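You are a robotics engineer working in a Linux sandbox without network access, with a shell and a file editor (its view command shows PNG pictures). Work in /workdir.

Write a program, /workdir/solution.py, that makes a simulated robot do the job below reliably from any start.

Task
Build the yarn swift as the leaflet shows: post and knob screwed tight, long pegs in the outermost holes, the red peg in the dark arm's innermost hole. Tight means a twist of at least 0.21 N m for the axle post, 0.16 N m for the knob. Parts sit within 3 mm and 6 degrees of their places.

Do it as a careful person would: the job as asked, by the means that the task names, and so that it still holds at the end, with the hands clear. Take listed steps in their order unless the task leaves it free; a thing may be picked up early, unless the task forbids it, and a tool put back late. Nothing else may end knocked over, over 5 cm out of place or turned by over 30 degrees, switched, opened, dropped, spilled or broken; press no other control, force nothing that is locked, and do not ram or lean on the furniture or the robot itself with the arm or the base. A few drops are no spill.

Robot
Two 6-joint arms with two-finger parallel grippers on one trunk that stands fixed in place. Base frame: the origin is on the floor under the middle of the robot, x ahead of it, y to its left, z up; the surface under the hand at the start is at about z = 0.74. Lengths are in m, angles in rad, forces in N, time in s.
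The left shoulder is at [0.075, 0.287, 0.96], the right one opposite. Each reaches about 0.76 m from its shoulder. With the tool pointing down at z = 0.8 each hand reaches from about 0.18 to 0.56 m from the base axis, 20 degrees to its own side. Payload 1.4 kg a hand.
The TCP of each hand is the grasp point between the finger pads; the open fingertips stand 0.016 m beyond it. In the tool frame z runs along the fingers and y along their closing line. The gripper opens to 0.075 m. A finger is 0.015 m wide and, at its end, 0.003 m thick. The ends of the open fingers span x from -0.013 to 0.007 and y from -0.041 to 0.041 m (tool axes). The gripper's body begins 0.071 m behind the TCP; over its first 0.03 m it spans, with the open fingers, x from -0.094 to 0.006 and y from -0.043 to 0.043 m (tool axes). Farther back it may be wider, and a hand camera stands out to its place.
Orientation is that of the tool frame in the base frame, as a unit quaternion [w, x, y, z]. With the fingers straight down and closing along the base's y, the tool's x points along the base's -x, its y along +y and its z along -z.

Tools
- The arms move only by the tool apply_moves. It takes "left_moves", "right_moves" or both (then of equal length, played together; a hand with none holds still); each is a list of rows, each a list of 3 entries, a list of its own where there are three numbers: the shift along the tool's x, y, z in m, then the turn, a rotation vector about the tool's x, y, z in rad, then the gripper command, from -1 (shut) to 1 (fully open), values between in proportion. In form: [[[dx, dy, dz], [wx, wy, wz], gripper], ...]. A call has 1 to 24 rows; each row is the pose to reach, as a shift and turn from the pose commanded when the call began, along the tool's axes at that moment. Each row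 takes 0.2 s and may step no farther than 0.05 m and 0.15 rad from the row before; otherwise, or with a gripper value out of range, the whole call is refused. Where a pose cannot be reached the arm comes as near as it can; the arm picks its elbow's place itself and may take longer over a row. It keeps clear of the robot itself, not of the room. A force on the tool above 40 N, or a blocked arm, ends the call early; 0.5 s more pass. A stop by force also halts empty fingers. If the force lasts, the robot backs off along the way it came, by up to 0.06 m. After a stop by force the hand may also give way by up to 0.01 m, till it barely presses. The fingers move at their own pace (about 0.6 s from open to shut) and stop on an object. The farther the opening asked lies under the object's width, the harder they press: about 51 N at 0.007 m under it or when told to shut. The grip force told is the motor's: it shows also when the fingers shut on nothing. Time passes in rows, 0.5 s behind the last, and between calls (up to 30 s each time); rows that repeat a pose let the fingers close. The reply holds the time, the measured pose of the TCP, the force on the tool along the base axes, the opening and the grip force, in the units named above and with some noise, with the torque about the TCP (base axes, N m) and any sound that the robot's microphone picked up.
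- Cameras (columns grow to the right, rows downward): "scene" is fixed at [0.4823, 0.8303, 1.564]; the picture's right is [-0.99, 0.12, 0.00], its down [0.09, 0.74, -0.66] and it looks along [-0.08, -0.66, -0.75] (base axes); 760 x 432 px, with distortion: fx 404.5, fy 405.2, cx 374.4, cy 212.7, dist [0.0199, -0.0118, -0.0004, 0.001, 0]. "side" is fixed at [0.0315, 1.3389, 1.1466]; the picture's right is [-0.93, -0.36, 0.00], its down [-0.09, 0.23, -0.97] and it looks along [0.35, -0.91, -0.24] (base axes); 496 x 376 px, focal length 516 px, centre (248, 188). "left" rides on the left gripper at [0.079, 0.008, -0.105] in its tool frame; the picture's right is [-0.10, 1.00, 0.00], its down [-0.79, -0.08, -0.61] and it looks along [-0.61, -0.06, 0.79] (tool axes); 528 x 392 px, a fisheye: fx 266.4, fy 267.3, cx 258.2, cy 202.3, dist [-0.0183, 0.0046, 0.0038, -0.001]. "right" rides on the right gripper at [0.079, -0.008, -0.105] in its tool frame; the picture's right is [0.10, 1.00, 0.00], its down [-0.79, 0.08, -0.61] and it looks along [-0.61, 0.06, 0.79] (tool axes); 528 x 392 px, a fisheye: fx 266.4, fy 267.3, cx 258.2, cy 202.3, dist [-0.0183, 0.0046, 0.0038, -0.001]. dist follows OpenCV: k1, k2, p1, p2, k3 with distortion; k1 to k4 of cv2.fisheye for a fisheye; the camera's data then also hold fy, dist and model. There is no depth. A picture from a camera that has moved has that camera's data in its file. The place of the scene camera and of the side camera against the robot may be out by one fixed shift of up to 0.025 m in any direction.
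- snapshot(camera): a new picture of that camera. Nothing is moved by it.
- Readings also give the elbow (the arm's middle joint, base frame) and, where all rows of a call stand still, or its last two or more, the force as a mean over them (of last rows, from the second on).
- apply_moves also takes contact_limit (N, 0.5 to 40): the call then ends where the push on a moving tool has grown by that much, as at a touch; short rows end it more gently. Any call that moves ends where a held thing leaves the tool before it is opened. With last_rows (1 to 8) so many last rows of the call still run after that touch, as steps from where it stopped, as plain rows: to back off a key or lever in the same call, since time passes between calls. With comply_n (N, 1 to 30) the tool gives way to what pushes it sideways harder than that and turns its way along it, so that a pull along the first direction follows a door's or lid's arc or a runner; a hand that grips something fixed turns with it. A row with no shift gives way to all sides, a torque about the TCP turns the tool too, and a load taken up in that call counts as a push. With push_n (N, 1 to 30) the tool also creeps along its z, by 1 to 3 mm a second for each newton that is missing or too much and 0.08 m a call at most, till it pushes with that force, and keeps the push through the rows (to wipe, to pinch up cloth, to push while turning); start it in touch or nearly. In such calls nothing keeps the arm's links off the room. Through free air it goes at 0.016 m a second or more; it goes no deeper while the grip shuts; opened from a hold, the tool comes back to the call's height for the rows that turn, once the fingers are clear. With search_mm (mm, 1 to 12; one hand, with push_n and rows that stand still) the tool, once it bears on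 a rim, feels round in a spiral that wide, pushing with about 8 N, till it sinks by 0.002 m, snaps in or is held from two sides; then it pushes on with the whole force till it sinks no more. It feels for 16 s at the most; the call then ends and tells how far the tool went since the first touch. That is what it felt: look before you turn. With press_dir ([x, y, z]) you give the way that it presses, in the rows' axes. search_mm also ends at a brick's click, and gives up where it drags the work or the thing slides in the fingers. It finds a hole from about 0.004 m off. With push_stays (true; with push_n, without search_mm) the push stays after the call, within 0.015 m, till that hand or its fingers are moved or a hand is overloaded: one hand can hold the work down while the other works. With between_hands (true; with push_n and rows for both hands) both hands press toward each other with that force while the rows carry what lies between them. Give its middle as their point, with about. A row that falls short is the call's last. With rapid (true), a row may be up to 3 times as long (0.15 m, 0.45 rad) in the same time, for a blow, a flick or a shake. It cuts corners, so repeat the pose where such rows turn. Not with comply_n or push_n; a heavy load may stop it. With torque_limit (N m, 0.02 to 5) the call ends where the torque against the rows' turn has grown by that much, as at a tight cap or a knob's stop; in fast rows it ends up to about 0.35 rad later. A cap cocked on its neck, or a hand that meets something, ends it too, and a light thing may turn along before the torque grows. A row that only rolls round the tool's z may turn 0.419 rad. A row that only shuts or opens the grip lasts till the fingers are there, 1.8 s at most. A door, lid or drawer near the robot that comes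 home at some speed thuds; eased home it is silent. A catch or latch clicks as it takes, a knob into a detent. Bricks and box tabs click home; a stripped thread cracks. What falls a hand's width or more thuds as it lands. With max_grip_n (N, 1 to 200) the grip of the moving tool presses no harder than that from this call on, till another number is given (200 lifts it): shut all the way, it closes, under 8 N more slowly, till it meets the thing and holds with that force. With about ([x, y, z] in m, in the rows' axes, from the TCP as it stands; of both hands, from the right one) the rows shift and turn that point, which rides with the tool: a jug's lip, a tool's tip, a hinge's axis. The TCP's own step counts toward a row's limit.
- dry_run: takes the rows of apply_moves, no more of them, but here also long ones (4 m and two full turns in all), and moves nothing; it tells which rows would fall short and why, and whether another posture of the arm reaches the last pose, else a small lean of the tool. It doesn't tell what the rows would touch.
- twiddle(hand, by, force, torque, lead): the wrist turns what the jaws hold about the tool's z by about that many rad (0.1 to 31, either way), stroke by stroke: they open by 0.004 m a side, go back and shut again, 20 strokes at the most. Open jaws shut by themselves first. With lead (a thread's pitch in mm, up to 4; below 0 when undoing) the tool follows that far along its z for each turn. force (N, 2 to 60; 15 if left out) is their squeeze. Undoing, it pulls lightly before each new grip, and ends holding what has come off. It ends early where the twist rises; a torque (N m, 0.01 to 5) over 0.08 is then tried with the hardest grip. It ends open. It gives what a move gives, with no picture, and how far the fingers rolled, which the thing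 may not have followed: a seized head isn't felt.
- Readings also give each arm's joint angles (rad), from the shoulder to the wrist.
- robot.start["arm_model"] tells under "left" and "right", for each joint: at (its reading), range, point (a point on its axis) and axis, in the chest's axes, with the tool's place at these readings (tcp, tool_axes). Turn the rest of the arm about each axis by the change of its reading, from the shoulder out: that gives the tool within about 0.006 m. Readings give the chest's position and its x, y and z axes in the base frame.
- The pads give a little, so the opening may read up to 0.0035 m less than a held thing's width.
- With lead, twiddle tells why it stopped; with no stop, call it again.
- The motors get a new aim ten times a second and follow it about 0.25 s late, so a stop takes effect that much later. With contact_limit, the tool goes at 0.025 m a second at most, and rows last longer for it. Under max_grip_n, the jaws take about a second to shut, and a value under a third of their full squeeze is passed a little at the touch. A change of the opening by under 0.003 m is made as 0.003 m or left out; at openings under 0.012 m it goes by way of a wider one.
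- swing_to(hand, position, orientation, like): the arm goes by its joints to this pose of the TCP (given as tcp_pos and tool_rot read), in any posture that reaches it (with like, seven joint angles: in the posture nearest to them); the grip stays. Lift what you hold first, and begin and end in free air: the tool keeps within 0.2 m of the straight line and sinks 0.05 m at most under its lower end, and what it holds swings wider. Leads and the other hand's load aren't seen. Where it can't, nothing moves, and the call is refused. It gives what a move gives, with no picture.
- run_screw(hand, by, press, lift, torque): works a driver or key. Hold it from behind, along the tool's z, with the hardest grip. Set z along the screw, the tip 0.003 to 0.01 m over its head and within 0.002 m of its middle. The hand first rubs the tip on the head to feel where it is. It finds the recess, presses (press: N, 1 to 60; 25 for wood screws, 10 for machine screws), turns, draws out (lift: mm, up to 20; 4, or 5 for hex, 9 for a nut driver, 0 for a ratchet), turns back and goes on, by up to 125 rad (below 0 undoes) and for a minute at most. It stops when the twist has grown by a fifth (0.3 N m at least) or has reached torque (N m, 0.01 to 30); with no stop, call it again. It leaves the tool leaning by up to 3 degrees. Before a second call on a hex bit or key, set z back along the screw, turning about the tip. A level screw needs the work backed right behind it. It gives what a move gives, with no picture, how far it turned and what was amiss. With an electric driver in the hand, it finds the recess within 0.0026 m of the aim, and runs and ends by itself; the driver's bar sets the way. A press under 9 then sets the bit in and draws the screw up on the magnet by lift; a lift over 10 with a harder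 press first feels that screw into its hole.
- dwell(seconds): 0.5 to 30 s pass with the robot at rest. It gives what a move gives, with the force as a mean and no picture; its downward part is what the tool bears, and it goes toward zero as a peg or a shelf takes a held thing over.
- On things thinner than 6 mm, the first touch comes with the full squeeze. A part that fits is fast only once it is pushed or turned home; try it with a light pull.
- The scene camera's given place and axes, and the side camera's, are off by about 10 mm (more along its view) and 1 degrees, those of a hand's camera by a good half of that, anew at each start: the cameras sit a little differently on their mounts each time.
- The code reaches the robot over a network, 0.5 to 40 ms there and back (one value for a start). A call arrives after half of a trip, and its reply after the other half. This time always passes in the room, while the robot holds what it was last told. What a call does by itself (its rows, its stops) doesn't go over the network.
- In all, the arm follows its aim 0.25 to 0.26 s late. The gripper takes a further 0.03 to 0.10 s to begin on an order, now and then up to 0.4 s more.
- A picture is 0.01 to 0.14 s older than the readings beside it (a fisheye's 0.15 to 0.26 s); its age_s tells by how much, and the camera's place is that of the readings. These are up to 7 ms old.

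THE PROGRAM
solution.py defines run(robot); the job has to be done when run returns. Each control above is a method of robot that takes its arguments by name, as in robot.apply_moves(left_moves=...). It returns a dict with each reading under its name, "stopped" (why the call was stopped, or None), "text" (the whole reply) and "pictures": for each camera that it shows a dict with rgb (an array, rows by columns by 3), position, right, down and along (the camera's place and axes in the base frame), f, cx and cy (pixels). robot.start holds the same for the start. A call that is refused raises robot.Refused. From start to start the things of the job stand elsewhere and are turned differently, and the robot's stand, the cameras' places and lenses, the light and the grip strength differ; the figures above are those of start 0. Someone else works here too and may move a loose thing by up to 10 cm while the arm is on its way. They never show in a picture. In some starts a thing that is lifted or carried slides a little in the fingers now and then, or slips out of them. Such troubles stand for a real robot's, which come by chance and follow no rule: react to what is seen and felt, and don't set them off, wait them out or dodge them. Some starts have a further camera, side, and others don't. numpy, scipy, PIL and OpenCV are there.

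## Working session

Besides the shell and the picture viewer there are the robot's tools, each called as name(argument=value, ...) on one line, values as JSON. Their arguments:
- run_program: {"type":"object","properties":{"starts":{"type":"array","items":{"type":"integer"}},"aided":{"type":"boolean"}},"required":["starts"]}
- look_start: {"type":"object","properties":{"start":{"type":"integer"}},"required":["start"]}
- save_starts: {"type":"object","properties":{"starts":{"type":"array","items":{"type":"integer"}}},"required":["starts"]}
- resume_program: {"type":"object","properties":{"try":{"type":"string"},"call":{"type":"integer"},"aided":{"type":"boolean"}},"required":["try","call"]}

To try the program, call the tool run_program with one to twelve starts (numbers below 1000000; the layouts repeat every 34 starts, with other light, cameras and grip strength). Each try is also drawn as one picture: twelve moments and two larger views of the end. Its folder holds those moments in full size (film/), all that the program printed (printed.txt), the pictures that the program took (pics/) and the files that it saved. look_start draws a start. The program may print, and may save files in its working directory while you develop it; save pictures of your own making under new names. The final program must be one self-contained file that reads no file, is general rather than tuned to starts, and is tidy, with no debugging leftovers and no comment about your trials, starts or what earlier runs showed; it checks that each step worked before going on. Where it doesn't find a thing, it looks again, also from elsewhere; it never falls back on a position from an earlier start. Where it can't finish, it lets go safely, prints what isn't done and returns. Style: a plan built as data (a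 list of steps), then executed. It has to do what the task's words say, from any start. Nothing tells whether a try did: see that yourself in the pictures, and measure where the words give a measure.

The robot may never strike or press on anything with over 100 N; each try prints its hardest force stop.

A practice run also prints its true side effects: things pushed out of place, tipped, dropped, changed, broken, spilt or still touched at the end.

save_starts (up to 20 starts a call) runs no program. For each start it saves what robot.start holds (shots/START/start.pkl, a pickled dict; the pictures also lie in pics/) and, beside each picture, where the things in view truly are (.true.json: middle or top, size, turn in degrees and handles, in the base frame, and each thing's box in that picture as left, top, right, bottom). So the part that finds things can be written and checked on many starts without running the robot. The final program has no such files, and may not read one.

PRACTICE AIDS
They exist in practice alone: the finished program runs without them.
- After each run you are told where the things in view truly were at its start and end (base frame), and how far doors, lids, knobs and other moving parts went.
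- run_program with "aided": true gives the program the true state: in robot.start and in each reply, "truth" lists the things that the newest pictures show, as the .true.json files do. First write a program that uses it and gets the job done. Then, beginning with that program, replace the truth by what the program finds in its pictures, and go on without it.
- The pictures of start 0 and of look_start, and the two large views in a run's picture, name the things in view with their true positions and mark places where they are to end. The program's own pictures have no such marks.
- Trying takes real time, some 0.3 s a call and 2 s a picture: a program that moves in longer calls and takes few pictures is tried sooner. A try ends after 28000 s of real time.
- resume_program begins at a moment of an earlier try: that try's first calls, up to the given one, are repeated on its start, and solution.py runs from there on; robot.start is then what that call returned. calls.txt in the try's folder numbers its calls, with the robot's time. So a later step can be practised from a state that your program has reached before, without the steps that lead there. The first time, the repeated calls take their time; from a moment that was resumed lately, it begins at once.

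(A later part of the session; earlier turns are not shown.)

```bash
cd /workdir && ls && cat solution.py && wc -l src/*.py bak/final_038.py && diff -rq src bak/src_038
```

```text
__pycache__
bak
build.py
dev.py
e1.py
e10.py
e11.py
e12.py
e13.py
e14.py
e15.py
e16.py
e17.py
e18.py
e19.py
e2.py
e3.py
e4.py
e5.py
e6.py
e7.py
e8.py
e9.py
ed.py
exp
fake.py
fake.txt
k0.py
km.py
kn.py
lay.py
lg.py
mc
mc.py
mc2.py
mc3.py
mont.py
nt.sh
p40.py
p41.py
p42.py
pics
q.py
runs
shots
solution.py
src
start0
sv.out
sv.py
swift.py
swift_new.py
t1.py
t10.py
t11.py
t12.py
t13.py
t14.py
t15.py
t16.py
t17.py
t18.py
t19.py
t2.py
t20.py
t21.py
t22.py
t23.py
t24.py
t25.py
t26.py
t27.py
t28.py
t29.py
t29b.py
t3.py
t30.py
t31.py
t32.py
t33.py
t34.py
t35.py
t36.py
t37.py
t38.py
t4.py
t5.py
t6.py
t7.py
t8.py
t9.py
tab.py
tmp.pkl
tr.py
v
x.py
import sys; sys.path.insert(0,'/workdir')
from x import *
def cycle(j,name):
    """rolls a bar right round: upright, side, back, side, upright"""
    p=j.parts[name]; bar=SHAPES[name]; keep=GRASPS[bar]
    def roll(flip=False):
        was=sname(p); p.has_fallen=True
        if flip: p.state=p.state@HALF_TURN
        try: j.roll_back(p)
        except Trouble as e: print('TROUBLE',e); j.recover(); j.locate(p)
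        print('ROLL',j.robot.n,was,'->',sname(p)); builtins.print(was,'->',sname(p),end='; ')
    GRASPS[bar]=grasps_for(ROLLED[bar][1]) if bar is not BASE else GRASPS[ROLLED[FOOT][1]]
    roll(); GRASPS[bar]=keep
    if bar is not BASE and p.shape is ROLLED[bar][0]:
        keep2=ROLLED[bar][0].edges; ROLLED[bar][0].edges=keep2@HALF_TURN[:3,:3].T
        p.state=p.state@HALF_TURN
        try: 
            oloc=j.locate
            def loc(*a):
                if p.state is None: ROLLED[bar][0].edges=keep2
                oloc(*a)
            j.locate=loc; roll()
        finally: del j.locate; ROLLED[bar][0].edges=keep2
    for _ in range(4):
        if isinstance(p.shape,Rolled): roll()
def run(robot):
    L=Log(robot); j=Job(L)
    try:
        for st in PLAN[:3]: carry_out(j,st)
        for name in ('dark arm','foot','light arm','base'):
            try: cycle(j,name)
            except Exception as e: print('CRASH',traceback.format_exc()); builtins.print('CRASH',e); j.recover()
        j.withdraw()
    finally: L.save()
   155 src/a_geom.py
   108 src/b_arm.py
   190 src/c_shapes.py
   162 src/d_view.py
   306 src/e_world.py
   320 src/f_find.py
   148 src/g_space.py
   142 src/h_rig.py
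   211 src/i_eyes.py
   269 src/j_grasps.py
    72 src/k_site.py
   178 src/l_hands.py
   291 src/m_fitting.py
   319 src/n_builder.py
    50 src/z_plan.py
  2827 bak/final_038.py
  5748 total
Files src/c_shapes.py and bak/src_038/c_shapes.py differ
Files src/e_world.py and bak/src_038/e_world.py differ
Files src/f_find.py and bak/src_038/f_find.py differ
Files src/i_eyes.py and bak/src_038/i_eyes.py differ
Files src/j_grasps.py and bak/src_038/j_grasps.py differ
Files src/k_site.py and bak/src_038/k_site.py differ
Files src/l_hands.py and bak/src_038/l_hands.py differ
Files src/m_fitting.py and bak/src_038/m_fitting.py differ
Files src/n_builder.py and bak/src_038/n_builder.py differ
```

```bash
cd /workdir && diff -ru bak/src_038 src -x __pycache__ | head -520
```

```text
diff -ru -x __pycache__ bak/src_038/c_shapes.py src/c_shapes.py
--- bak/src_038/c_shapes.py	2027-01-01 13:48:25.275426522 +0000
+++ src/c_shapes.py	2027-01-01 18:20:46.771355765 +0000
@@ -121,6 +121,22 @@
         self.finish()
 
 
+class Rolled(Shape):
+    """A bar that lies on another of its long faces: rolled about its length by quarter turns."""
+    round = False
+
+    def __init__(self, bar, quarters):
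+        super().__init__(bar.colour)
+        turn = spins(0, quarters * PI / 2)
+        self.length, self.width, self.height = np.abs(turn @ [bar.length, bar.width, bar.height])
+        move = frame(self.height / 2 * Z, turn) @ frame(-bar.height / 2 * Z)
+        self.edges = bar.edges @ turn.T + np.outer([1, 0, 0, 0], move[:3, 3])
+        self.solids = np.c_[apply(move, bar.solids[:, :3]), np.abs(bar.solids[:, 3:6] @ turn.T), 0 * bar.solids[:, 6]]
+        self.balls = np.c_[apply(move, bar.balls[:, :3]), bar.balls[:, 3]]
+        self.stances = self.steady = [Stance(frame(), self.length, self.width, (2 * MM, self.height - 2 * MM))]
+        self.finish()
+
+
 class Turned(Shape):
     """A part that is round about z: sections of radius, lower and upper end; a ball as head."""
     round = True
@@ -161,6 +177,9 @@
 FOOT = Bar(WOOD, 0.3, 0.04, 0.024, -1, [(0, 4.5 * MM)])
 DARK_ARM = Bar(WALNUT, 0.42, 0.032, 0.02, 1, ARM_HOLES)
 LIGHT_ARM = Bar(MAPLE, 0.42, 0.032, 0.02, -1, ARM_HOLES)
+# How else a bar may land: on its side or on its back. The base's stud keeps it off its back.
+ROLLED = {bar: [Rolled(bar, quarters) for quarters in ((1,) if bar is BASE else (1, 2))]
+          for bar in (BASE, FOOT, DARK_ARM, LIGHT_ARM)}
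 HOLDER = Bar(BEECH, 0.27, 0.05, 0.022)
 WASHER = Turned(WHITE, [(0.02, 0, 0.008)], 4.5 * MM)
 KNOB = Turned(BLACK, [(0.0167, 0, 0.02)], 4 * MM)
diff -ru -x __pycache__ bak/src_038/e_world.py src/e_world.py
--- bak/src_038/e_world.py	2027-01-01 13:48:25.275445932 +0000
+++ src/e_world.py	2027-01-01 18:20:46.771682585 +0000
@@ -29,7 +29,7 @@
 
     def __init__(self, name):
         self.name, self.side = name, SIDES[name]
-        self.parent, self.state = None, self.USUAL
+        self.parent, self.state, self.shape = None, self.USUAL, None
         self.joints, self.drift = None, np.zeros(6)
         self.gap, self.table_tone, self.camera = FULL_GAP, None, None
 
@@ -106,7 +106,7 @@
 
     @property
     def root(self):
-        return self.parent.root if isinstance(self.parent, Body) and self.parent.shape else self
+        return self.parent.root if self.parent and self.parent.shape else self
 
     @property
     def mover(self):
@@ -158,12 +158,12 @@
         return next((part for part in self.parts.values() if part.parent is arm), None)
 
     def remember(self):
-        return self.cov.copy(), [(member.parent, member.state) for member in self.members]
+        return self.cov.copy(), [(member.parent, member.state, member.shape) for member in self.members]
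 
     def recall(self, memory):
         self.cov = memory[0].copy()
-        for member, (parent, state) in zip(self.members, memory[1]):
-            member.parent, member.state = parent, state
+        for member, remembered in zip(self.members, memory[1]):
+            member.parent, member.state, member.shape = remembered
 
     @contextmanager
     def supposing(self, part, local):
diff -ru -x __pycache__ bak/src_038/f_find.py src/f_find.py
--- bak/src_038/f_find.py	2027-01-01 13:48:25.275465412 +0000
+++ src/f_find.py	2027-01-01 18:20:46.771808785 +0000
@@ -191,7 +191,15 @@
     return fits
 
 
-def find_in_stance(world, room, views, part, stance):
+def ways_to_lie(part):
+    """The shapes and stances in which a part is looked for; more of them once it has fallen."""
+    shape = SHAPES[part.name]
+    if not part.has_fallen:
+        return [(shape, stance) for stance in shape.stances[:1 if shape is KNOB else None]]
+    return [(shape, stance) for shape in [shape, *ROLLED.get(shape, [])] for stance in shape.stances]
+
+
+def find_in_stance(world, room, views, part, shape, stance):
     """The merit of the first guess that is borne out, and the belief that goes with it."""
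     def is_free(footprint):
         middle = apply(footprint, np.mean(stance.heights) * Z)
@@ -199,20 +207,19 @@
         return not taken and all(room.may_be_table(middle + share * stance.length * footprint[:3, 0])
                                  for share in (-0.35, 0, 0.35))
 
-    shape, before = part.shape, world.remember()
+    before = world.remember()
     for footprint in islice(filter(is_free, guesses(views, shape, stance)), 4):
         if footprint[:3, 0] @ part.last_seen[:3, 0] < 0:
             footprint = footprint @ HALF_TURN
         nearest = nearest_views(views, shape, footprint @ stance.pose)
         rivals = [(shape, footprint)] + [(other, footprint) for other in LOOKALIKES.get(shape, [])]
-        if shape.round and stance.length:
+        if stance.length and (shape.round or shape.height > shape.width):
             rivals.append((shape, footprint @ HALF_TURN))
         results = []
         for part.shape, guess in rivals:
             fits, merit = try_guess(world, nearest, part, stance, guess)
             results.append((merit, fits and part.shape is shape, world.remember()))
             world.recall(before)
-        part.shape = shape
         merit, fits, memory = max(results, key=by_score)
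         if fits:
             return merit, memory
@@ -221,11 +228,8 @@
 
 def find(world, room, views, *parts):
     """Looks anywhere on the table for parts whose places aren't known, and takes the one that shows best."""
-    def stances(part):
-        return KNOB.stances[:1] if part.shape is KNOB and not part.has_fallen else part.shape.stances
-
-    found = [result for part in parts for stance in stances(part)
-             if (result := find_in_stance(world, room, views, part, stance))]
+    found = [result for part in parts for way in ways_to_lie(part)
+             if (result := find_in_stance(world, room, views, part, *way))]
     if found:
         world.recall(max(found, key=by_score)[1])
     return bool(found)
diff -ru -x __pycache__ bak/src_038/i_eyes.py src/i_eyes.py
--- bak/src_038/i_eyes.py	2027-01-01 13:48:25.275613072 +0000
+++ src/i_eyes.py	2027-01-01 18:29:27.737215533 +0000
@@ -53,10 +53,13 @@
         return False
 
     def find_missing(self, views):
+        several = len(views) > 2
         for part in self.parts.values():
             if part.state is None and (part.name not in IN_HOLDER or self.parts["holder"].state is not None):
-                found = self.find_beneath(views, part) or find(self.world, self.room, views, part)
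-                if not found and len(views) > 2 and part.last_seen[2, 3] > TABLE + 0.004:
+                # One picture may not tell which way up a bar has landed.
+                enough = several or part.shape.round or not part.has_fallen
+                found = self.find_beneath(views, part) or enough and find(self.world, self.room, views, part)
+                if not found and several and part.last_seen[2, 3] > TABLE + 0.004:
                     find_fallen(self.world, views, part)
         self.take(self.reply)
 
diff -ru -x __pycache__ bak/src_038/j_grasps.py src/j_grasps.py
--- bak/src_038/j_grasps.py	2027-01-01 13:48:25.275694662 +0000
+++ src/j_grasps.py	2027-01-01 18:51:29.396214576 +0000
@@ -4,13 +4,16 @@
 
 HOVER = 0.04
 # Poses of a part that are all as good, how far above them it has to come in, the largest angle
-# between the fingers and the part's axis that will do, and by how much the margins are eased.
-Place = namedtuple("Place", "poses rise steepest leeway", defaults=(HOVER, PI, 0.0))
+# between the fingers and the part's axis that will do, by how much the margins are eased, and
+# how far the hand has to draw back along its fingers before it can rise.
+Place = namedtuple("Place", "poses rise steepest leeway retreat", defaults=(HOVER, PI, 0.0, 0.0))
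 LEEWAY = 3 * MM
 Hop = namedtuple("Hop", "arm grasp source target")
 # A part is dragged by a pinch or by the shut fingertips; touch is the tool's frame in the part's.
 Pull = namedtuple("Pull", "arm part touch shift pinched")
 HOP_COST = 2.0
+# A tipped bar's place lies this much too high, since the lower finger isn't opened wide there.
+TIPPING_GAP = 0.011
 FINGERTIP = MM * np.array([1, 0, 13.5])
 PAD = MM * np.array([(x, 0, z) for z in range(-24, 17) for x in range(int(0.9 * z) - 18, 8)])
 
@@ -26,7 +29,10 @@
 def grasps_for(shape):
     """Tool frames in the part's frame, and how much each is liked."""
     tilts = DEG * np.array([-30, -15, 0, 15, 30, 40, 46])
-    if not shape.round:
+    if isinstance(shape, Rolled):
+        found = [(pinch(tilt, x, shape.height - 8.5 * MM, shape.height), -10 * abs(x) - tilt ** 2)
+                 for x in (0.045, -0.045, 0.07, -0.07) for tilt in tilts]
+    elif not shape.round:
         places = [x for x in (0, 0.035, -0.035, 0.06, -0.06, 0.085, -0.085, 0.11, -0.11)
                   if abs(x) < shape.length / 3]
         found = [(pinch(tilt, x, 3 * MM, shape.height), -10 * abs(x) - tilt ** 2) for x in places for tilt in tilts]
@@ -49,7 +55,7 @@
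     return frames, merits - merits.max()
 
 
-GRASPS = {shape: grasps_for(shape) for shape in SHAPES.values()}
+GRASPS = {shape: grasps_for(shape) for shape in sum(ROLLED.values(), list(SHAPES.values()))}
 
 
 def opening_for(shape):
@@ -91,10 +97,10 @@
     lifted = balls_at(shape, shifted(place.poses[0], place.rise * Z))
     if (distance_to(lifted[:, :3], SHELF) - lifted[:, 3]).min() < 0.008 - leeway:
         scores[:] = -np.inf
-    for height in (0, place.rise / 2, place.rise):
+    for height, back in [(0, 0), (place.rise / 2, 0), (place.rise, 0)] + [(0, place.retreat)] * (place.retreat > 0):
         fit = np.isfinite(scores)
         if fit.any():
-            joints = arm.joints_for(shifted(tools[fit], height * Z))[0]
+            joints = arm.joints_for(shifted(tools[fit], height * Z) @ frame(-back * Z))[0]
             clearance = space.clearance(arm, joints, opening_for(shape), grazing=0.015)
             scores[fit] += np.where(clearance > 2 * MM - leeway, 30 * np.minimum(clearance - 0.012, 0), -np.inf)
     return scores
@@ -184,6 +190,19 @@
     return np.concatenate(found)
 
 
+def tipped_back(space, shape):
+    """The place from which a rolled bar, lowered onto a long edge and let go, topples a quarter turn back."""
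+    angle = max(math.atan2(shape.width, shape.height) + 13 * DEG, 50 * DEG)
+    tipped = frame((0, 0, TIPPING_GAP), spins(0, -angle)) @ frame(-shape.width / 2 * Y)
+    tipped[1, 3] -= apply(tipped, shape.height / 2 * Z)[1]
+    spots = free_poses(space, shape)
+    balls = balls_at(shape, spots)
+    spots = spots[(balls[..., 0].min(1) > 0.2) & (space.room.read(space.room.inland, balls).min(1) > 0.05)]
+    if not len(spots):
+        raise Trouble("there is no room to roll a bar over")
+    return Place(np.r_[spots, spots @ HALF_TURN] @ tipped, retreat=0.025)
+
+
 def as_it_is_held(space, arm, part, spot):
     """The place over a spot where a part, leaning as it does now, is as low as the hand can bring it."""
     balls = np.r_[balls_at(part.shape, part.pose), arm.balls()[:-len(LINK_BALLS)]]
diff -ru -x __pycache__ bak/src_038/k_site.py src/k_site.py
--- bak/src_038/k_site.py	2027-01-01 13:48:25.275513712 +0000
+++ src/k_site.py	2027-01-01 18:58:34.944773211 +0000
@@ -36,7 +36,7 @@
 
 def hinders(name, poses, sites):
     """How far a loose part lies from where the parts that go in before it will be."""
-    shape, gap = SHAPES[name], np.inf
+    shape, gap = SHAPES[name], np.full((sites @ poses).shape[:-2], np.inf)
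     for other in bars_before(name):
         local = apply(inv(sites @ in_swift(other)) @ poses, shape.balls[:, :3])
         column = SHAPES[other].bounds + [0, 0, 0, 0, 0, 1, 0]
diff -ru -x __pycache__ bak/src_038/l_hands.py src/l_hands.py
--- bak/src_038/l_hands.py	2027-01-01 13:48:25.275630662 +0000
+++ src/l_hands.py	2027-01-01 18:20:46.772153944 +0000
@@ -69,14 +69,18 @@
             raise Trouble(f"the {part.name} can't be brought there as it is held")
         return place.poses[scores.argmax()]
 
-    def put_down(self, arm, part, place):
+    def lower_onto(self, arm, part, place, depth):
+        """Brings a held part to the best pose of a place, and by some depth beyond it."""
         pose, descent = self.best_pose(arm, part, place), Descent(self, arm)
         self.rest(self.world.other(arm))
         self.go(arm, shifted(pose, place.rise * Z) @ inv(part.local))
         self.look(arm)
         descent.through_air(shifted(pose, 0.012 * Z) @ inv(part.local))
-        descent.to(shifted(pose, -0.004 * Z) @ inv(part.local))
-        self.let_go(arm, part, None, rise_over(part.shape, pose))
+        descent.to(shifted(pose, -depth * Z) @ inv(part.local))
+
+    def put_down(self, arm, part, place):
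+        self.lower_onto(arm, part, place, 0.004)
+        self.let_go(arm, part, None, rise_over(part.shape, part.pose))
         self.world.loosen(part, spread(2, 3))
         lay(self.world, part, stance_of(part))
         self.look(arm)
diff -ru -x __pycache__ bak/src_038/m_fitting.py src/m_fitting.py
--- bak/src_038/m_fitting.py	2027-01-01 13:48:25.275665482 +0000
+++ src/m_fitting.py	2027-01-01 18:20:46.773247484 +0000
@@ -10,6 +10,8 @@
 THREAD_LENGTH = 0.007
 # The angle by which the rotor tips between its washers when one arm is pressed down.
 ROTOR_PLAY = 3.3 * DEG
+# A pressed peg that reads this far from its hole has skidded; less may be the joints' give.
+SKID = 0.019
 # How far the fingers may lean while they bring a part into its seat.
 STEEPEST = {POST: 10 * DEG, KNOB: 10 * DEG, WASHER: 22 * DEG, DARK_ARM: 36 * DEG, LIGHT_ARM: 36 * DEG}
 
@@ -110,6 +112,8 @@
             before = self.height()
             self.rig.slide(self.arm, self.arm.bearing_down(self.tool(before), force), pace=0.003)
             self.rig.note("press", force, offset(self.home(), self.part.pose), self.rig.reading(self.arm, "contact_force"), 1000 * self.height_under_load())
+            if norm(offset(self.home(), self.part.pose)[:2]) > SKID:
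+                break
 
     def enter(self):
         """For a peg's tight fit: it is in when it bears low down, or when the rotor hangs on it."""
diff -ru -x __pycache__ bak/src_038/n_builder.py src/n_builder.py
--- bak/src_038/n_builder.py	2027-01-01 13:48:25.275648432 +0000
+++ src/n_builder.py	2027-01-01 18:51:29.396633426 +0000
@@ -126,7 +126,10 @@
 
     def bring(self, part, goal):
         """Gets a part into a hand that can take it to its goal, and tells which hand."""
+        shape = part.shape
         for _ in range(6):
+            if part.shape is not shape:
+                raise Trouble(f"the {part.name} has rolled over")
             if part.parent in self.arms and firmly_held(part) and self.ratings(part.parent, part, goal).max() > -np.inf:
                 return part.parent
             hop = self.take_up(part, goal)
@@ -134,6 +137,18 @@
                 self.put_down(hop.arm, part, hop.target)
         raise Trouble(f"the {part.name} doesn't stay in the hand as needed")
 
+    def roll_back(self, bar):
+        """Tips a bar that has landed the wrong way up by a quarter turn, and draws the lower finger out."""
+        goal = tipped_back(self.space(bar), bar.shape)
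+        arm = self.bring(bar, goal)
+        self.lower_onto(arm, bar, goal, TIPPING_GAP + 0.006)
+        self.note("tipped", bar.pose[:3, 3], lean(bar.pose) / DEG, self.reading(arm, "contact_force"))
+        self.world.forget(bar)
+        self.open_hand(arm, bar.shape.width + 0.007)
+        self.slide(arm, self.aimed(arm) @ frame(-goal.retreat * Z), pace=0.003)
+        self.lift(arm, HOVER)
+        self.locate(bar)
+
     def keep_site(self):
         """Tows the swift back if it has got away from the place chosen for it."""
         base = self.parts["base"]
@@ -156,6 +171,11 @@
         for other in self.loose_parts():
             if other is not part and other.state is not None and self.badly_placed(other):
                 self.lay_aside(other, self.goal_for(other))
+        for _ in range(4):
+            if isinstance(part.shape, Rolled):
+                self.roll_back(part)
+        if isinstance(part.shape, Rolled):
+            raise Trouble(f"the {part.name} lies the wrong way up")
 
     def lay_out(self):
         self.locate(self.parts["base"], self.parts["holder"])
```

```bash
cd /workdir && cp solution.py bak/cycle_wrapper.py && cp bak/final_038.py solution.py && rm -rf bak/src_041 && cp -r src bak/src_041 && cat src/j_grasps.py src/l_hands.py
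```

```text
# ---------------------------------------------------------------- choosing hands, grasps and regrasps

HOVER = 0.04
# Poses of a part that are all as good, how far above them it has to come in, the largest angle
# between the fingers and the part's axis that will do, by how much the margins are eased, and
# how far the hand has to draw back along its fingers before it can rise.
Place = namedtuple("Place", "poses rise steepest leeway retreat", defaults=(HOVER, PI, 0.0, 0.0))
LEEWAY = 3 * MM
Hop = namedtuple("Hop", "arm grasp source target")
# A part is dragged by a pinch or by the shut fingertips; touch is the tool's frame in the part's.
Pull = namedtuple("Pull", "arm part touch shift pinched")
HOP_COST = 2.0
# A tipped bar's place lies this much too high, since the lower finger isn't opened wide there.
TIPPING_GAP = 0.011
FINGERTIP = MM * np.array([1, 0, 13.5])
PAD = MM * np.array([(x, 0, z) for z in range(-24, 17) for x in range(int(0.9 * z) - 18, 8)])


def pinch(tilt, x, low, high):
    """A grasp at x whose fingertips come down to low, with the pads centred on what lies below high."""
    axes = tool_axes(0, tilt)
    pad = PAD @ axes.T
    height = low - pad[:, 2].min()
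    return frame((x - pad[pad[:, 2] + height < high, 0].mean(), 0, height), axes)


def grasps_for(shape):
    """Tool frames in the part's frame, and how much each is liked."""
    tilts = DEG * np.array([-30, -15, 0, 15, 30, 40, 46])
    if isinstance(shape, Rolled):
        found = [(pinch(tilt, x, shape.height - 8.5 * MM, shape.height), -10 * abs(x) - tilt ** 2)
                 for x in (0.045, -0.045, 0.07, -0.07) for tilt in tilts]
    elif not shape.round:
        places = [x for x in (0, 0.035, -0.035, 0.06, -0.06, 0.085, -0.085, 0.11, -0.11)
                  if abs(x) < shape.length / 3]
        found = [(pinch(tilt, x, 3 * MM, shape.height), -10 * abs(x) - tilt ** 2) for x in places for tilt in tilts]
    elif shape.height < shape.width:
        found = [(pinch(tilt, 0, 1.5 * MM, shape.height), -tilt ** 2) for tilt in tilts]
    else:
        height = shape.body[1] - min(0.018, 0.4 * (shape.body[1] - shape.body[0]))
        found = [(frame(height * Z, tool_axes(0, tilt)) @ frame(-depth * Z), -0.5 * tilt ** 2 - 100 * depth)
                 for tilt in DEG * np.arange(-120, 121, 15)
                 for depth in ((6 * MM,) if shape.width > 0.02 else (3 * MM, 11 * MM))]
    if shape is KNOB:
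        found += [(frame(shape.height / 2 * Z, tool_axes(0, tilt)) @ frame(MM * np.array([2, 0, -6])), -1)
                  for tilt in DEG * np.array([-90, -75, -60, -45, 60, 75, 90])]
        found += [(KNOB_OVERTURNED @ grasp, merit) for grasp, merit in found]
    if shape is POST:
        found += [(frame(height * Z, tool_axes(0, tilt)) @ frame(MM * np.array([-3, 0, -12])), -3 - 0.2 * tilt ** 2)
                  for height, tilts in ((0.066, (-45, -75, -90, -105, -120)), (0.088, (-39, -40, -42, -45, -60, -90)))
                  for tilt in DEG * np.array(tilts)]
    frames, merits = map(np.array, zip(*found))
    return frames, merits - merits.max()


GRASPS = {shape: grasps_for(shape) for shape in sum(ROLLED.values(), list(SHAPES.values()))}


def opening_for(shape):
    return shape.width + 0.02


def rise_over(shape, pose):
    return 0.06 if shape.height > shape.width and not on_its_side(pose) else HOVER


def stance_of(part):
    return min(part.shape.steady, key=lambda stance: abs(lean(stance.pose) - lean(part.pose)))


def as_it_lies(shape, pose, leeway=0.0):
    return Place(equivalents(shape, pose), rise_over(shape, pose), leeway=leeway)


def equivalents(shape, pose):
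    """The poses in which a part looks the same from outside."""
    if not shape.round:
        return np.array([pose, pose @ HALF_TURN])
    if not on_its_side(pose):
        return pose @ frame(axes=spins(2, np.arange(24) * PI / 12))
    level = math.atan2(pose[2, 1], pose[2, 0])
    return pose @ frame(axes=spins(2, np.array([level, level + PI])))


def ease(arm, tools, rise, leeway=0.0):
    """How easily an arm reaches tool frames from above; minus infinity where it doesn't."""
    spare = np.minimum(*(freedom(*arm.joints_for(shifted(tools, height * Z))) for height in (0, rise)))
    return np.where(spare > 0.04 * (1 - leeway / LEEWAY), 3 * np.minimum(spare, 0.3) - 0.9, -np.inf)


def rate(space, arm, shape, place, grasps):
    """Scores, by pose and grasp, for holding a part at a place."""
    tools, leeway = place.poses[:, None] @ grasps, place.leeway
    scores = np.where(-grasps[:, 2, 2] >= math.cos(place.steepest), ease(arm, tools, place.rise, leeway), -np.inf)
    lifted = balls_at(shape, shifted(place.poses[0], place.rise * Z))
    if (distance_to(lifted[:, :3], SHELF) - lifted[:, 3]).min() < 0.008 - leeway:
        scores[:] = -np.inf
    for height, back in [(0, 0), (place.rise / 2, 0), (place.rise, 0)] + [(0, place.retreat)] * (place.retreat > 0):
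        fit = np.isfinite(scores)
        if fit.any():
            joints = arm.joints_for(shifted(tools[fit], height * Z) @ frame(-back * Z))[0]
            clearance = space.clearance(arm, joints, opening_for(shape), grazing=0.015)
            scores[fit] += np.where(clearance > 2 * MM - leeway, 30 * np.minimum(clearance - 0.012, 0), -np.inf)
    return scores


def balls_at(shape, poses):
    centres = apply(poses, shape.balls[:, :3])
    return np.concatenate([centres, 0 * centres[..., :1] + shape.balls[:, 3:]], -1)


def from_shoulder(points, side):
    return norm(points[..., :2] - [0.06, 0.3 * side])


def awkwardness(part):
    """How far a part lies from where the hands work well."""
    centres = apply(part.pose, part.shape.balls[:, :3])
    far = min(from_shoulder(centres.mean(0), side) for side in SIDES.values())
    return max(0, far - 0.45) + 2 * max(0, 0.22 - centres[:, 0].min())


def catches(part):
    """Where shut fingertips catch a part (behind it, in a disc's hole) and the way they pull there (zero: any)."""
    shape, pose = part.shape, part.pose
    if not shape.round:
        points, across = apply(pose, np.outer(outward(0.2 * shape.length, 2), X)), pose[:3, 1]
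    elif on_its_side(pose):
        points, across = apply(pose, [np.mean(shape.body) * Z]), np.cross(Z, pose[:3, 2])
    else:
        return [(apply(pose, shape.height / 2 * Z) + shape.height / 2 * Z, 0 * Z)] * (shape.height < shape.width)
    return [((point - way * (shape.width / 2 + 0.02)) * [1, 1, 0] + (TABLE + 0.005) * Z, way)
            for point in points for way in (across, -across)]


def pinches(part):
    """Tool frames that grip a part well enough to slide it, and how much each is liked."""
    grasps, merits = GRASPS[part.shape]
    poses = equivalents(part.shape, part.pose)
    tools, merits = (poses[:, None] @ grasps).reshape(-1, 4, 4), np.tile(merits / 4, len(poses))
    if not (part.shape.round and on_its_side(part.pose)):
        return tools, merits
    # What lies free to roll swings into line with fingers that close on it askew.
    skews = outward(17 * DEG, 2)
    return (np.array([turned(tool, apply(tool, 0.005 * Z), skew * Z) for skew in skews for tool in tools]),
            np.concatenate([merits - 2 * abs(skew) for skew in skews]))


def touches(arm, point):
    """Tool frames that set the shut fingertips on a point, and how much each is liked."""
    out = point - [0.06, 0.3 * arm.side, 0]
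    tilts = DEG * np.array([-30, -15, 0, 20, 30, 36, 42, 50, 56, 62, 68])
    tilts, rolls = np.reshape(np.meshgrid(tilts, outward(PI / 4, 2)), (2, -1))
    axes = tool_axes(math.atan2(out[1], out[0]), tilts, rolls)
    return frame(point + 3 * MM * Z - axes @ FINGERTIP, axes), -tilts ** 2 - 0.1 * np.abs(rolls)


def dragged(part, point, shift, stages=4):
    """The poses through which a part goes when it is dragged by a point, or else pinched."""
    if point is None:
        return shifted(part.pose, np.outer(np.arange(stages) + 1, shift / stages))
    poses, step, balls = [part.pose], shift / stages, part.shape.balls
    middle = np.average(balls[:, :3], 0, balls[:, 3] ** 3)
    extent = np.average(norm(balls[:, :3] - middle) + balls[:, 3], 0, balls[:, 3] ** 3)
    for stage in range(stages):
        lever = (point + stage * step - apply(poses[-1], middle)) * [1, 1, 0]
        turn = np.cross(lever, step) / (extent ** 2 + lever @ lever)
        poses.append(shifted(turned(poses[-1], point + stage * step, turn), step))
    return np.array(poses[1:])


def gap_between(poses, shape, other):
    """Distance from a shape at some poses to a part."""
    centres = apply(inv(other.pose) @ poses, shape.balls[:, :3])
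    return (distance_to(centres, other.shape.bounds) - shape.balls[:, 3]).min(-1)


def free_poses(space, shape):
    """Poses in which a part can be set down on the table, clear of everything."""
    spots = GRID[56:124:7, 80:314:8].reshape(-1, 3)
    found = []
    for stance in shape.steady:
        yaws = np.arange(0, 2 * PI if shape.round else PI, PI / 8 if stance.length else 7)
        poses = (frame(spots[:, None], spins(2, yaws)) @ stance.pose).reshape(-1, 4, 4)
        balls = balls_at(shape, poses)
        on_table = space.room.read(space.room.inland, balls).min(1) > 0.02
        found.append(poses[on_table][space.around(balls[on_table]).min(1) > 0.02])
    return np.concatenate(found)


def tipped_back(space, shape):
    """The place from which a rolled bar, lowered onto a long edge and let go, topples a quarter turn back."""
    angle = max(math.atan2(shape.width, shape.height) + 13 * DEG, 50 * DEG)
    tipped = frame((0, 0, TIPPING_GAP), spins(0, -angle)) @ frame(-shape.width / 2 * Y)
    tipped[1, 3] -= apply(tipped, shape.height / 2 * Z)[1]
    spots = free_poses(space, shape)
    balls = balls_at(shape, spots)
    spots = spots[(balls[..., 0].min(1) > 0.2) & (space.room.read(space.room.inland, balls).min(1) > 0.05)]
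    if not len(spots):
        raise Trouble("there is no room to roll a bar over")
    return Place(np.r_[spots, spots @ HALF_TURN] @ tipped, retreat=0.025)


def as_it_is_held(space, arm, part, spot):
    """The place over a spot where a part, leaning as it does now, is as low as the hand can bring it."""
    balls = np.r_[balls_at(part.shape, part.pose), arm.balls()[:-len(LINK_BALLS)]]
    height = TABLE + 0.005 + part.pose[2, 3] - (balls[:, 2] - balls[:, 3]).min()
    poses = frame((*spot, height), spins(2, np.arange(12) * PI / 6) @ part.pose[:3, :3])
    poses = poses[space.around(balls_at(part.shape, poses)).min(1) > 0.02]
    return Place(poses) if len(poses) else None


def rate_all(space, arms, shape, place):
    """Scores for all grasps of the first arm and then of the second."""
    grasps, merits = GRASPS[shape]
    return np.concatenate([rate(space, arm, shape, place, grasps).max(0) + merits / 2 for arm in arms])


def plan_hop(space, later, arms, part, source, goal, spots, direct, whims):
    """The first pick and place of the best chain of at most three that brings a part to its goal.

    The source lies in space, all other places in the later one. spots() lists places for a
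    regrasp; they are rated by reach alone until a chain leads through them. whims are added
    to the scores of the first grasp.
    """
    shape, places = part.shape, [source, goal]
    grasps, merits = GRASPS[shape]

    def rated(place):
        return rate_all(space if place is source else later, arms, shape, place)

    scores = np.array([rated(source) + whims, rated(goal)])
    if not np.isfinite(scores).any(1).all():
        return None
    chain = [0, 1]
    if not direct or (scores[0] + scores[1]).max() < -HOP_COST:
        places += spots()
        rough = [np.concatenate([ease(arm, place.poses[::1 + len(place.poses) // 8, None] @ grasps, place.rise).max(0)
                                 + merits / 2 for arm in arms]) for place in places[2:]]
        scores, checked = np.vstack([scores] + rough), {0, 1}
        while (chain := best_chain(scores, direct)) and not checked.issuperset(chain):
            for index in set(chain) - checked:
                scores[index] = rated(places[index])
                checked.add(index)
    if not chain:
        return None
    which, grasp = divmod((scores[0] + scores[chain[1]]).argmax(), len(grasps))
    arm = arms[which]
    start = source.poses[rate(space, arm, shape, source, grasps[[grasp]]).argmax()]
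    if shape.round:
        # Its spin doesn't show, so it may be taken to be the one that suits the grasp.
        part.state = part.state @ inv(part.pose) @ start
    return Hop(arm, inv(part.pose) @ start @ grasps[grasp], source, places[chain[1]])


def best_chain(scores, direct):
    """Indices of places from the start (0) to the goal (1); scores are by place and grasp."""
    first, last = (scores + scores[0]).max(1), (scores + scores[1]).max(1)
    first[:2] = last[:2] = -np.inf
    via = (first + last).argmax()
    chains = [((scores[0] + scores[1]).max(), [0, 1]), (first[via] + last[via] - HOP_COST, [0, via, 1])]
    arrive, leave = scores + first[:, None], scores + last[:, None]
    grasp = (arrive.max(0) + leave.max(0)).argmax()
    chains.append((arrive[:, grasp].max() + leave[:, grasp].max() - 2 * HOP_COST,
                   [0, arrive[:, grasp].argmax(), leave[:, grasp].argmax(), 1]))
    score, chain = max(chains[not direct:], key=by_score)
    return chain if np.isfinite(score) else None


# ---------------------------------------------------------------- picking and placing

# What the pads leave open of a gripped part's pose, in the tool's axes.
BETWEEN_PADS = spread((np.inf, 0.3, np.inf), (0.3, np.inf, 0.3))


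def firmly_held(part):
    """Whether a held part shows where it is thought to be and hasn't slid far. A peg has length to spare."""
    slid = norm((inv(part.local) - part.grasp)[:3, 3])
    return not part.in_doubt and (slid < 0.008 or part.name in IN_HOLDER)


class Hands(Eyes):
    """Takes parts up and sets them down."""

    def reach_for(self, arm, part, grasp, rise):
        """Brings the open fingers down around a part, looking on the way."""
        spots, descent = part.shape.balls[:, :3], Descent(self, arm)
        planned = apply(part.pose, spots)

        def tool(height):
            if part.root.state is None or norm(apply(part.pose, spots) - planned).max() > 0.012:
                raise Trouble(f"the {part.name} has moved")
            return shifted(part.pose @ grasp, height * Z)

        self.rest(self.world.other(arm))
        part.grasp, self.openings[arm] = grasp, opening_for(part.shape)
        self.go(arm, tool(rise))
        self.look(arm)
        descent.through_air(tool(0.02))
        self.look(arm)
        descent.through_air(tool(0.005))
        descent.to(tool(0), pace=0.001)

    def close_on(self, arm, part):
        self.shut_hand(arm)
        if not self.grips(arm, part):
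            self.world.forget(part)
            raise Trouble(f"the fingers missed the {part.name}")

    def grip(self, part, hop):
        world, arm = self.world, hop.arm
        self.reach_for(arm, part, hop.grasp, hop.source.rise)
        self.close_on(arm, part)
        world.attach(part, arm)
        world.loosen(part, spread((1, 3, 1), (2, 1, 2)))
        world.pin(part, inv(hop.grasp), BETWEEN_PADS)

    def pick(self, part, hop):
        self.grip(part, hop)
        self.slide(hop.arm, shifted(self.aimed(hop.arm), hop.source.rise * Z), pace=0.006)
        self.look(hop.arm)

    def let_go(self, arm, part, parent, rise):
        """Opens the fingers and lifts them off."""
        self.world.attach(part, parent)
        self.open_hand(arm)
        self.lift(arm, rise)

    def ratings(self, arm, part, place):
        """Scores for the poses of a place, with the part held as it is."""
        return rate(self.space(), arm, part.shape, place._replace(leeway=LEEWAY), inv(part.local)[None])[:, 0]

    def best_pose(self, arm, part, place):
        scores = self.ratings(arm, part, place)
        if not np.isfinite(scores).any():
            raise Trouble(f"the {part.name} can't be brought there as it is held")
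        return place.poses[scores.argmax()]

    def lower_onto(self, arm, part, place, depth):
        """Brings a held part to the best pose of a place, and by some depth beyond it."""
        pose, descent = self.best_pose(arm, part, place), Descent(self, arm)
        self.rest(self.world.other(arm))
        self.go(arm, shifted(pose, place.rise * Z) @ inv(part.local))
        self.look(arm)
        descent.through_air(shifted(pose, 0.012 * Z) @ inv(part.local))
        descent.to(shifted(pose, -depth * Z) @ inv(part.local))

    def put_down(self, arm, part, place):
        self.lower_onto(arm, part, place, 0.004)
        self.let_go(arm, part, None, rise_over(part.shape, part.pose))
        self.world.loosen(part, spread(2, 3))
        lay(self.world, part, stance_of(part))
        self.look(arm)

    def access(self, part, space=None, leeway=0.0):
        """The score of the best grasp on a part where it lies."""
        place = as_it_lies(part.shape, part.pose, leeway)
        return rate_all(space or self.space(part), self.arms, part.shape, place).max()

    def best_pull(self, root, point, shift):
        """The best way to drag a part by a point, or else by a pinch; None if there is none."""
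        crowded, free = self.space(root), self.space(*self.family(root))
        gap, options = opening_for(root.shape) if point is None else 0, []
        for arm in self.arms:
            tools, scores = pinches(root) if point is None else touches(arm, point)
            for space, share in ((crowded, 0), (free, 0.5), (free, 1)):
                moved = shifted(tools, share * shift)
                scores = scores + ease(arm, moved, HOVER) / 2
                if (fit := np.isfinite(scores)).any():
                    clearance = space.clearance(arm, arm.joints_for(moved[fit])[0], gap, grazing=0.015)
                    scores[fit] += np.where(clearance > MM, 80 * np.minimum(clearance, 0.01), -np.inf)
            touch = inv(root.pose) @ tools[scores.argmax()]
            options.append((scores.max(), Pull(arm, root, touch, shift, point is None)))
        score, pull = max(options, key=by_score)
        return pull if np.isfinite(score) else None

    def plan_pull(self, root, part, length):
        """A way to drag a part, or another one, so that the part is easier to get at."""
        free = self.space(*self.family(root))

        def worth(pose):
            with self.world.supposing(root, pose):
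                return max(self.access(part), -4) - 20 * awkwardness(part)

        def room_left(poses):
            balls = balls_at(root.shape, poses)
            return min(free.around(balls).min(), self.room.read(self.room.inland, balls.mean(-2)).min() - 0.025)

        enough, now, options = min(0.008, room_left(root.pose) - MM), worth(root.pose), []
        shifts = np.concatenate([size * spins(2, np.arange(12) * PI / 6)[..., 0] for size in (length / 2, length)])
        for point, way in [(None, 0 * Z)] + catches(root):
            for shift in shifts[unit(shifts) @ way >= 0.8 * norm(way)]:
                poses = dragged(root, point, shift)
                if room_left(poses) > enough and (value := worth(poses[-1])) > now + 0.2:
                    options.append((value + 2 * (point is None) - 5 * norm(shift), point, shift))
        options.sort(key=lambda option: -option[0])
        return next(filter(None, (self.best_pull(root, point, shift) for _, point, shift in options)), None)

    def drag(self, pull):
        """Slides a part along the table, and looks where it has got to."""
        arm, root, descent = pull.arm, pull.part, Descent(self, pull.arm)
        self.note("drag", root.name, arm.name, pull.touch[:3, 3], lean(root.pose @ pull.touch), pull.shift, pull.pinched)
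        self.rest(self.world.other(arm))
        self.openings[arm] = opening_for(root.shape) if pull.pinched else 0.004
        self.go(arm, shifted(root.pose @ pull.touch, HOVER * Z))
        self.look(arm)
        if root.state is None:
            raise Trouble(f"the {root.name} has moved")
        tool = root.pose @ pull.touch
        descent.through_air(shifted(tool, 0.02 * Z))
        tool, by_hole = nudge(tool, -descent.lag), root.shape.round and not on_its_side(root.pose)
        force = 0 if pull.pinched else 7 if by_hole else 1
        if not pull.pinched:
            self.shut_hand(arm)
        self.slide(arm, tool, arm.bearing_down(tool, force), pace=0.003)
        self.shut_hand(arm)
        self.note("down", offset(root.pose @ pull.touch, arm.pose), self.reading(arm, "contact_force"), arm.gap)
        self.trace(arm, arm.bearing_down(shifted(tool, strung(0 * Z, pull.shift, 0.004)[1:]), force))
        self.note("dragged", offset(root.pose @ pull.touch, arm.pose), self.reading(arm, "contact_force"))
        self.open_hand(arm)
        self.lift(arm, HOVER, pace=0.006)
        if pull.pinched and not on_its_side(root.pose):
            root.state = shifted(root.pose, pull.shift)
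            self.world.loosen(root, NUDGED)
            self.look(arm)
        else:
            self.world.forget(root)
        self.locate(root)
        self.note("now", root.pose[:3, 3] - root.last_seen[:3, 3])

    def recover(self):
        """After a trouble: opens the hands that carry nothing and raises both."""
        for arm in self.arms:
            part = self.world.held_by(arm)
            if part and not self.grips(arm, part):
                self.world.forget(part)
            with suppress(Trouble):
                self.resync(arm)
                if not self.world.held_by(arm):
                    self.open_hand(arm)
                if arm.pose[2, 3] < 0.97:
                    heights = np.arange(14) * 0.005
                    spare = freedom(*arm.joints_for(shifted(arm.pose, np.outer(heights, Z))))
                    self.lift(arm, heights[spare >= min(0, spare[0])].max(), pace=0.006)
                    self.find_missing([self.look(arm)])
```

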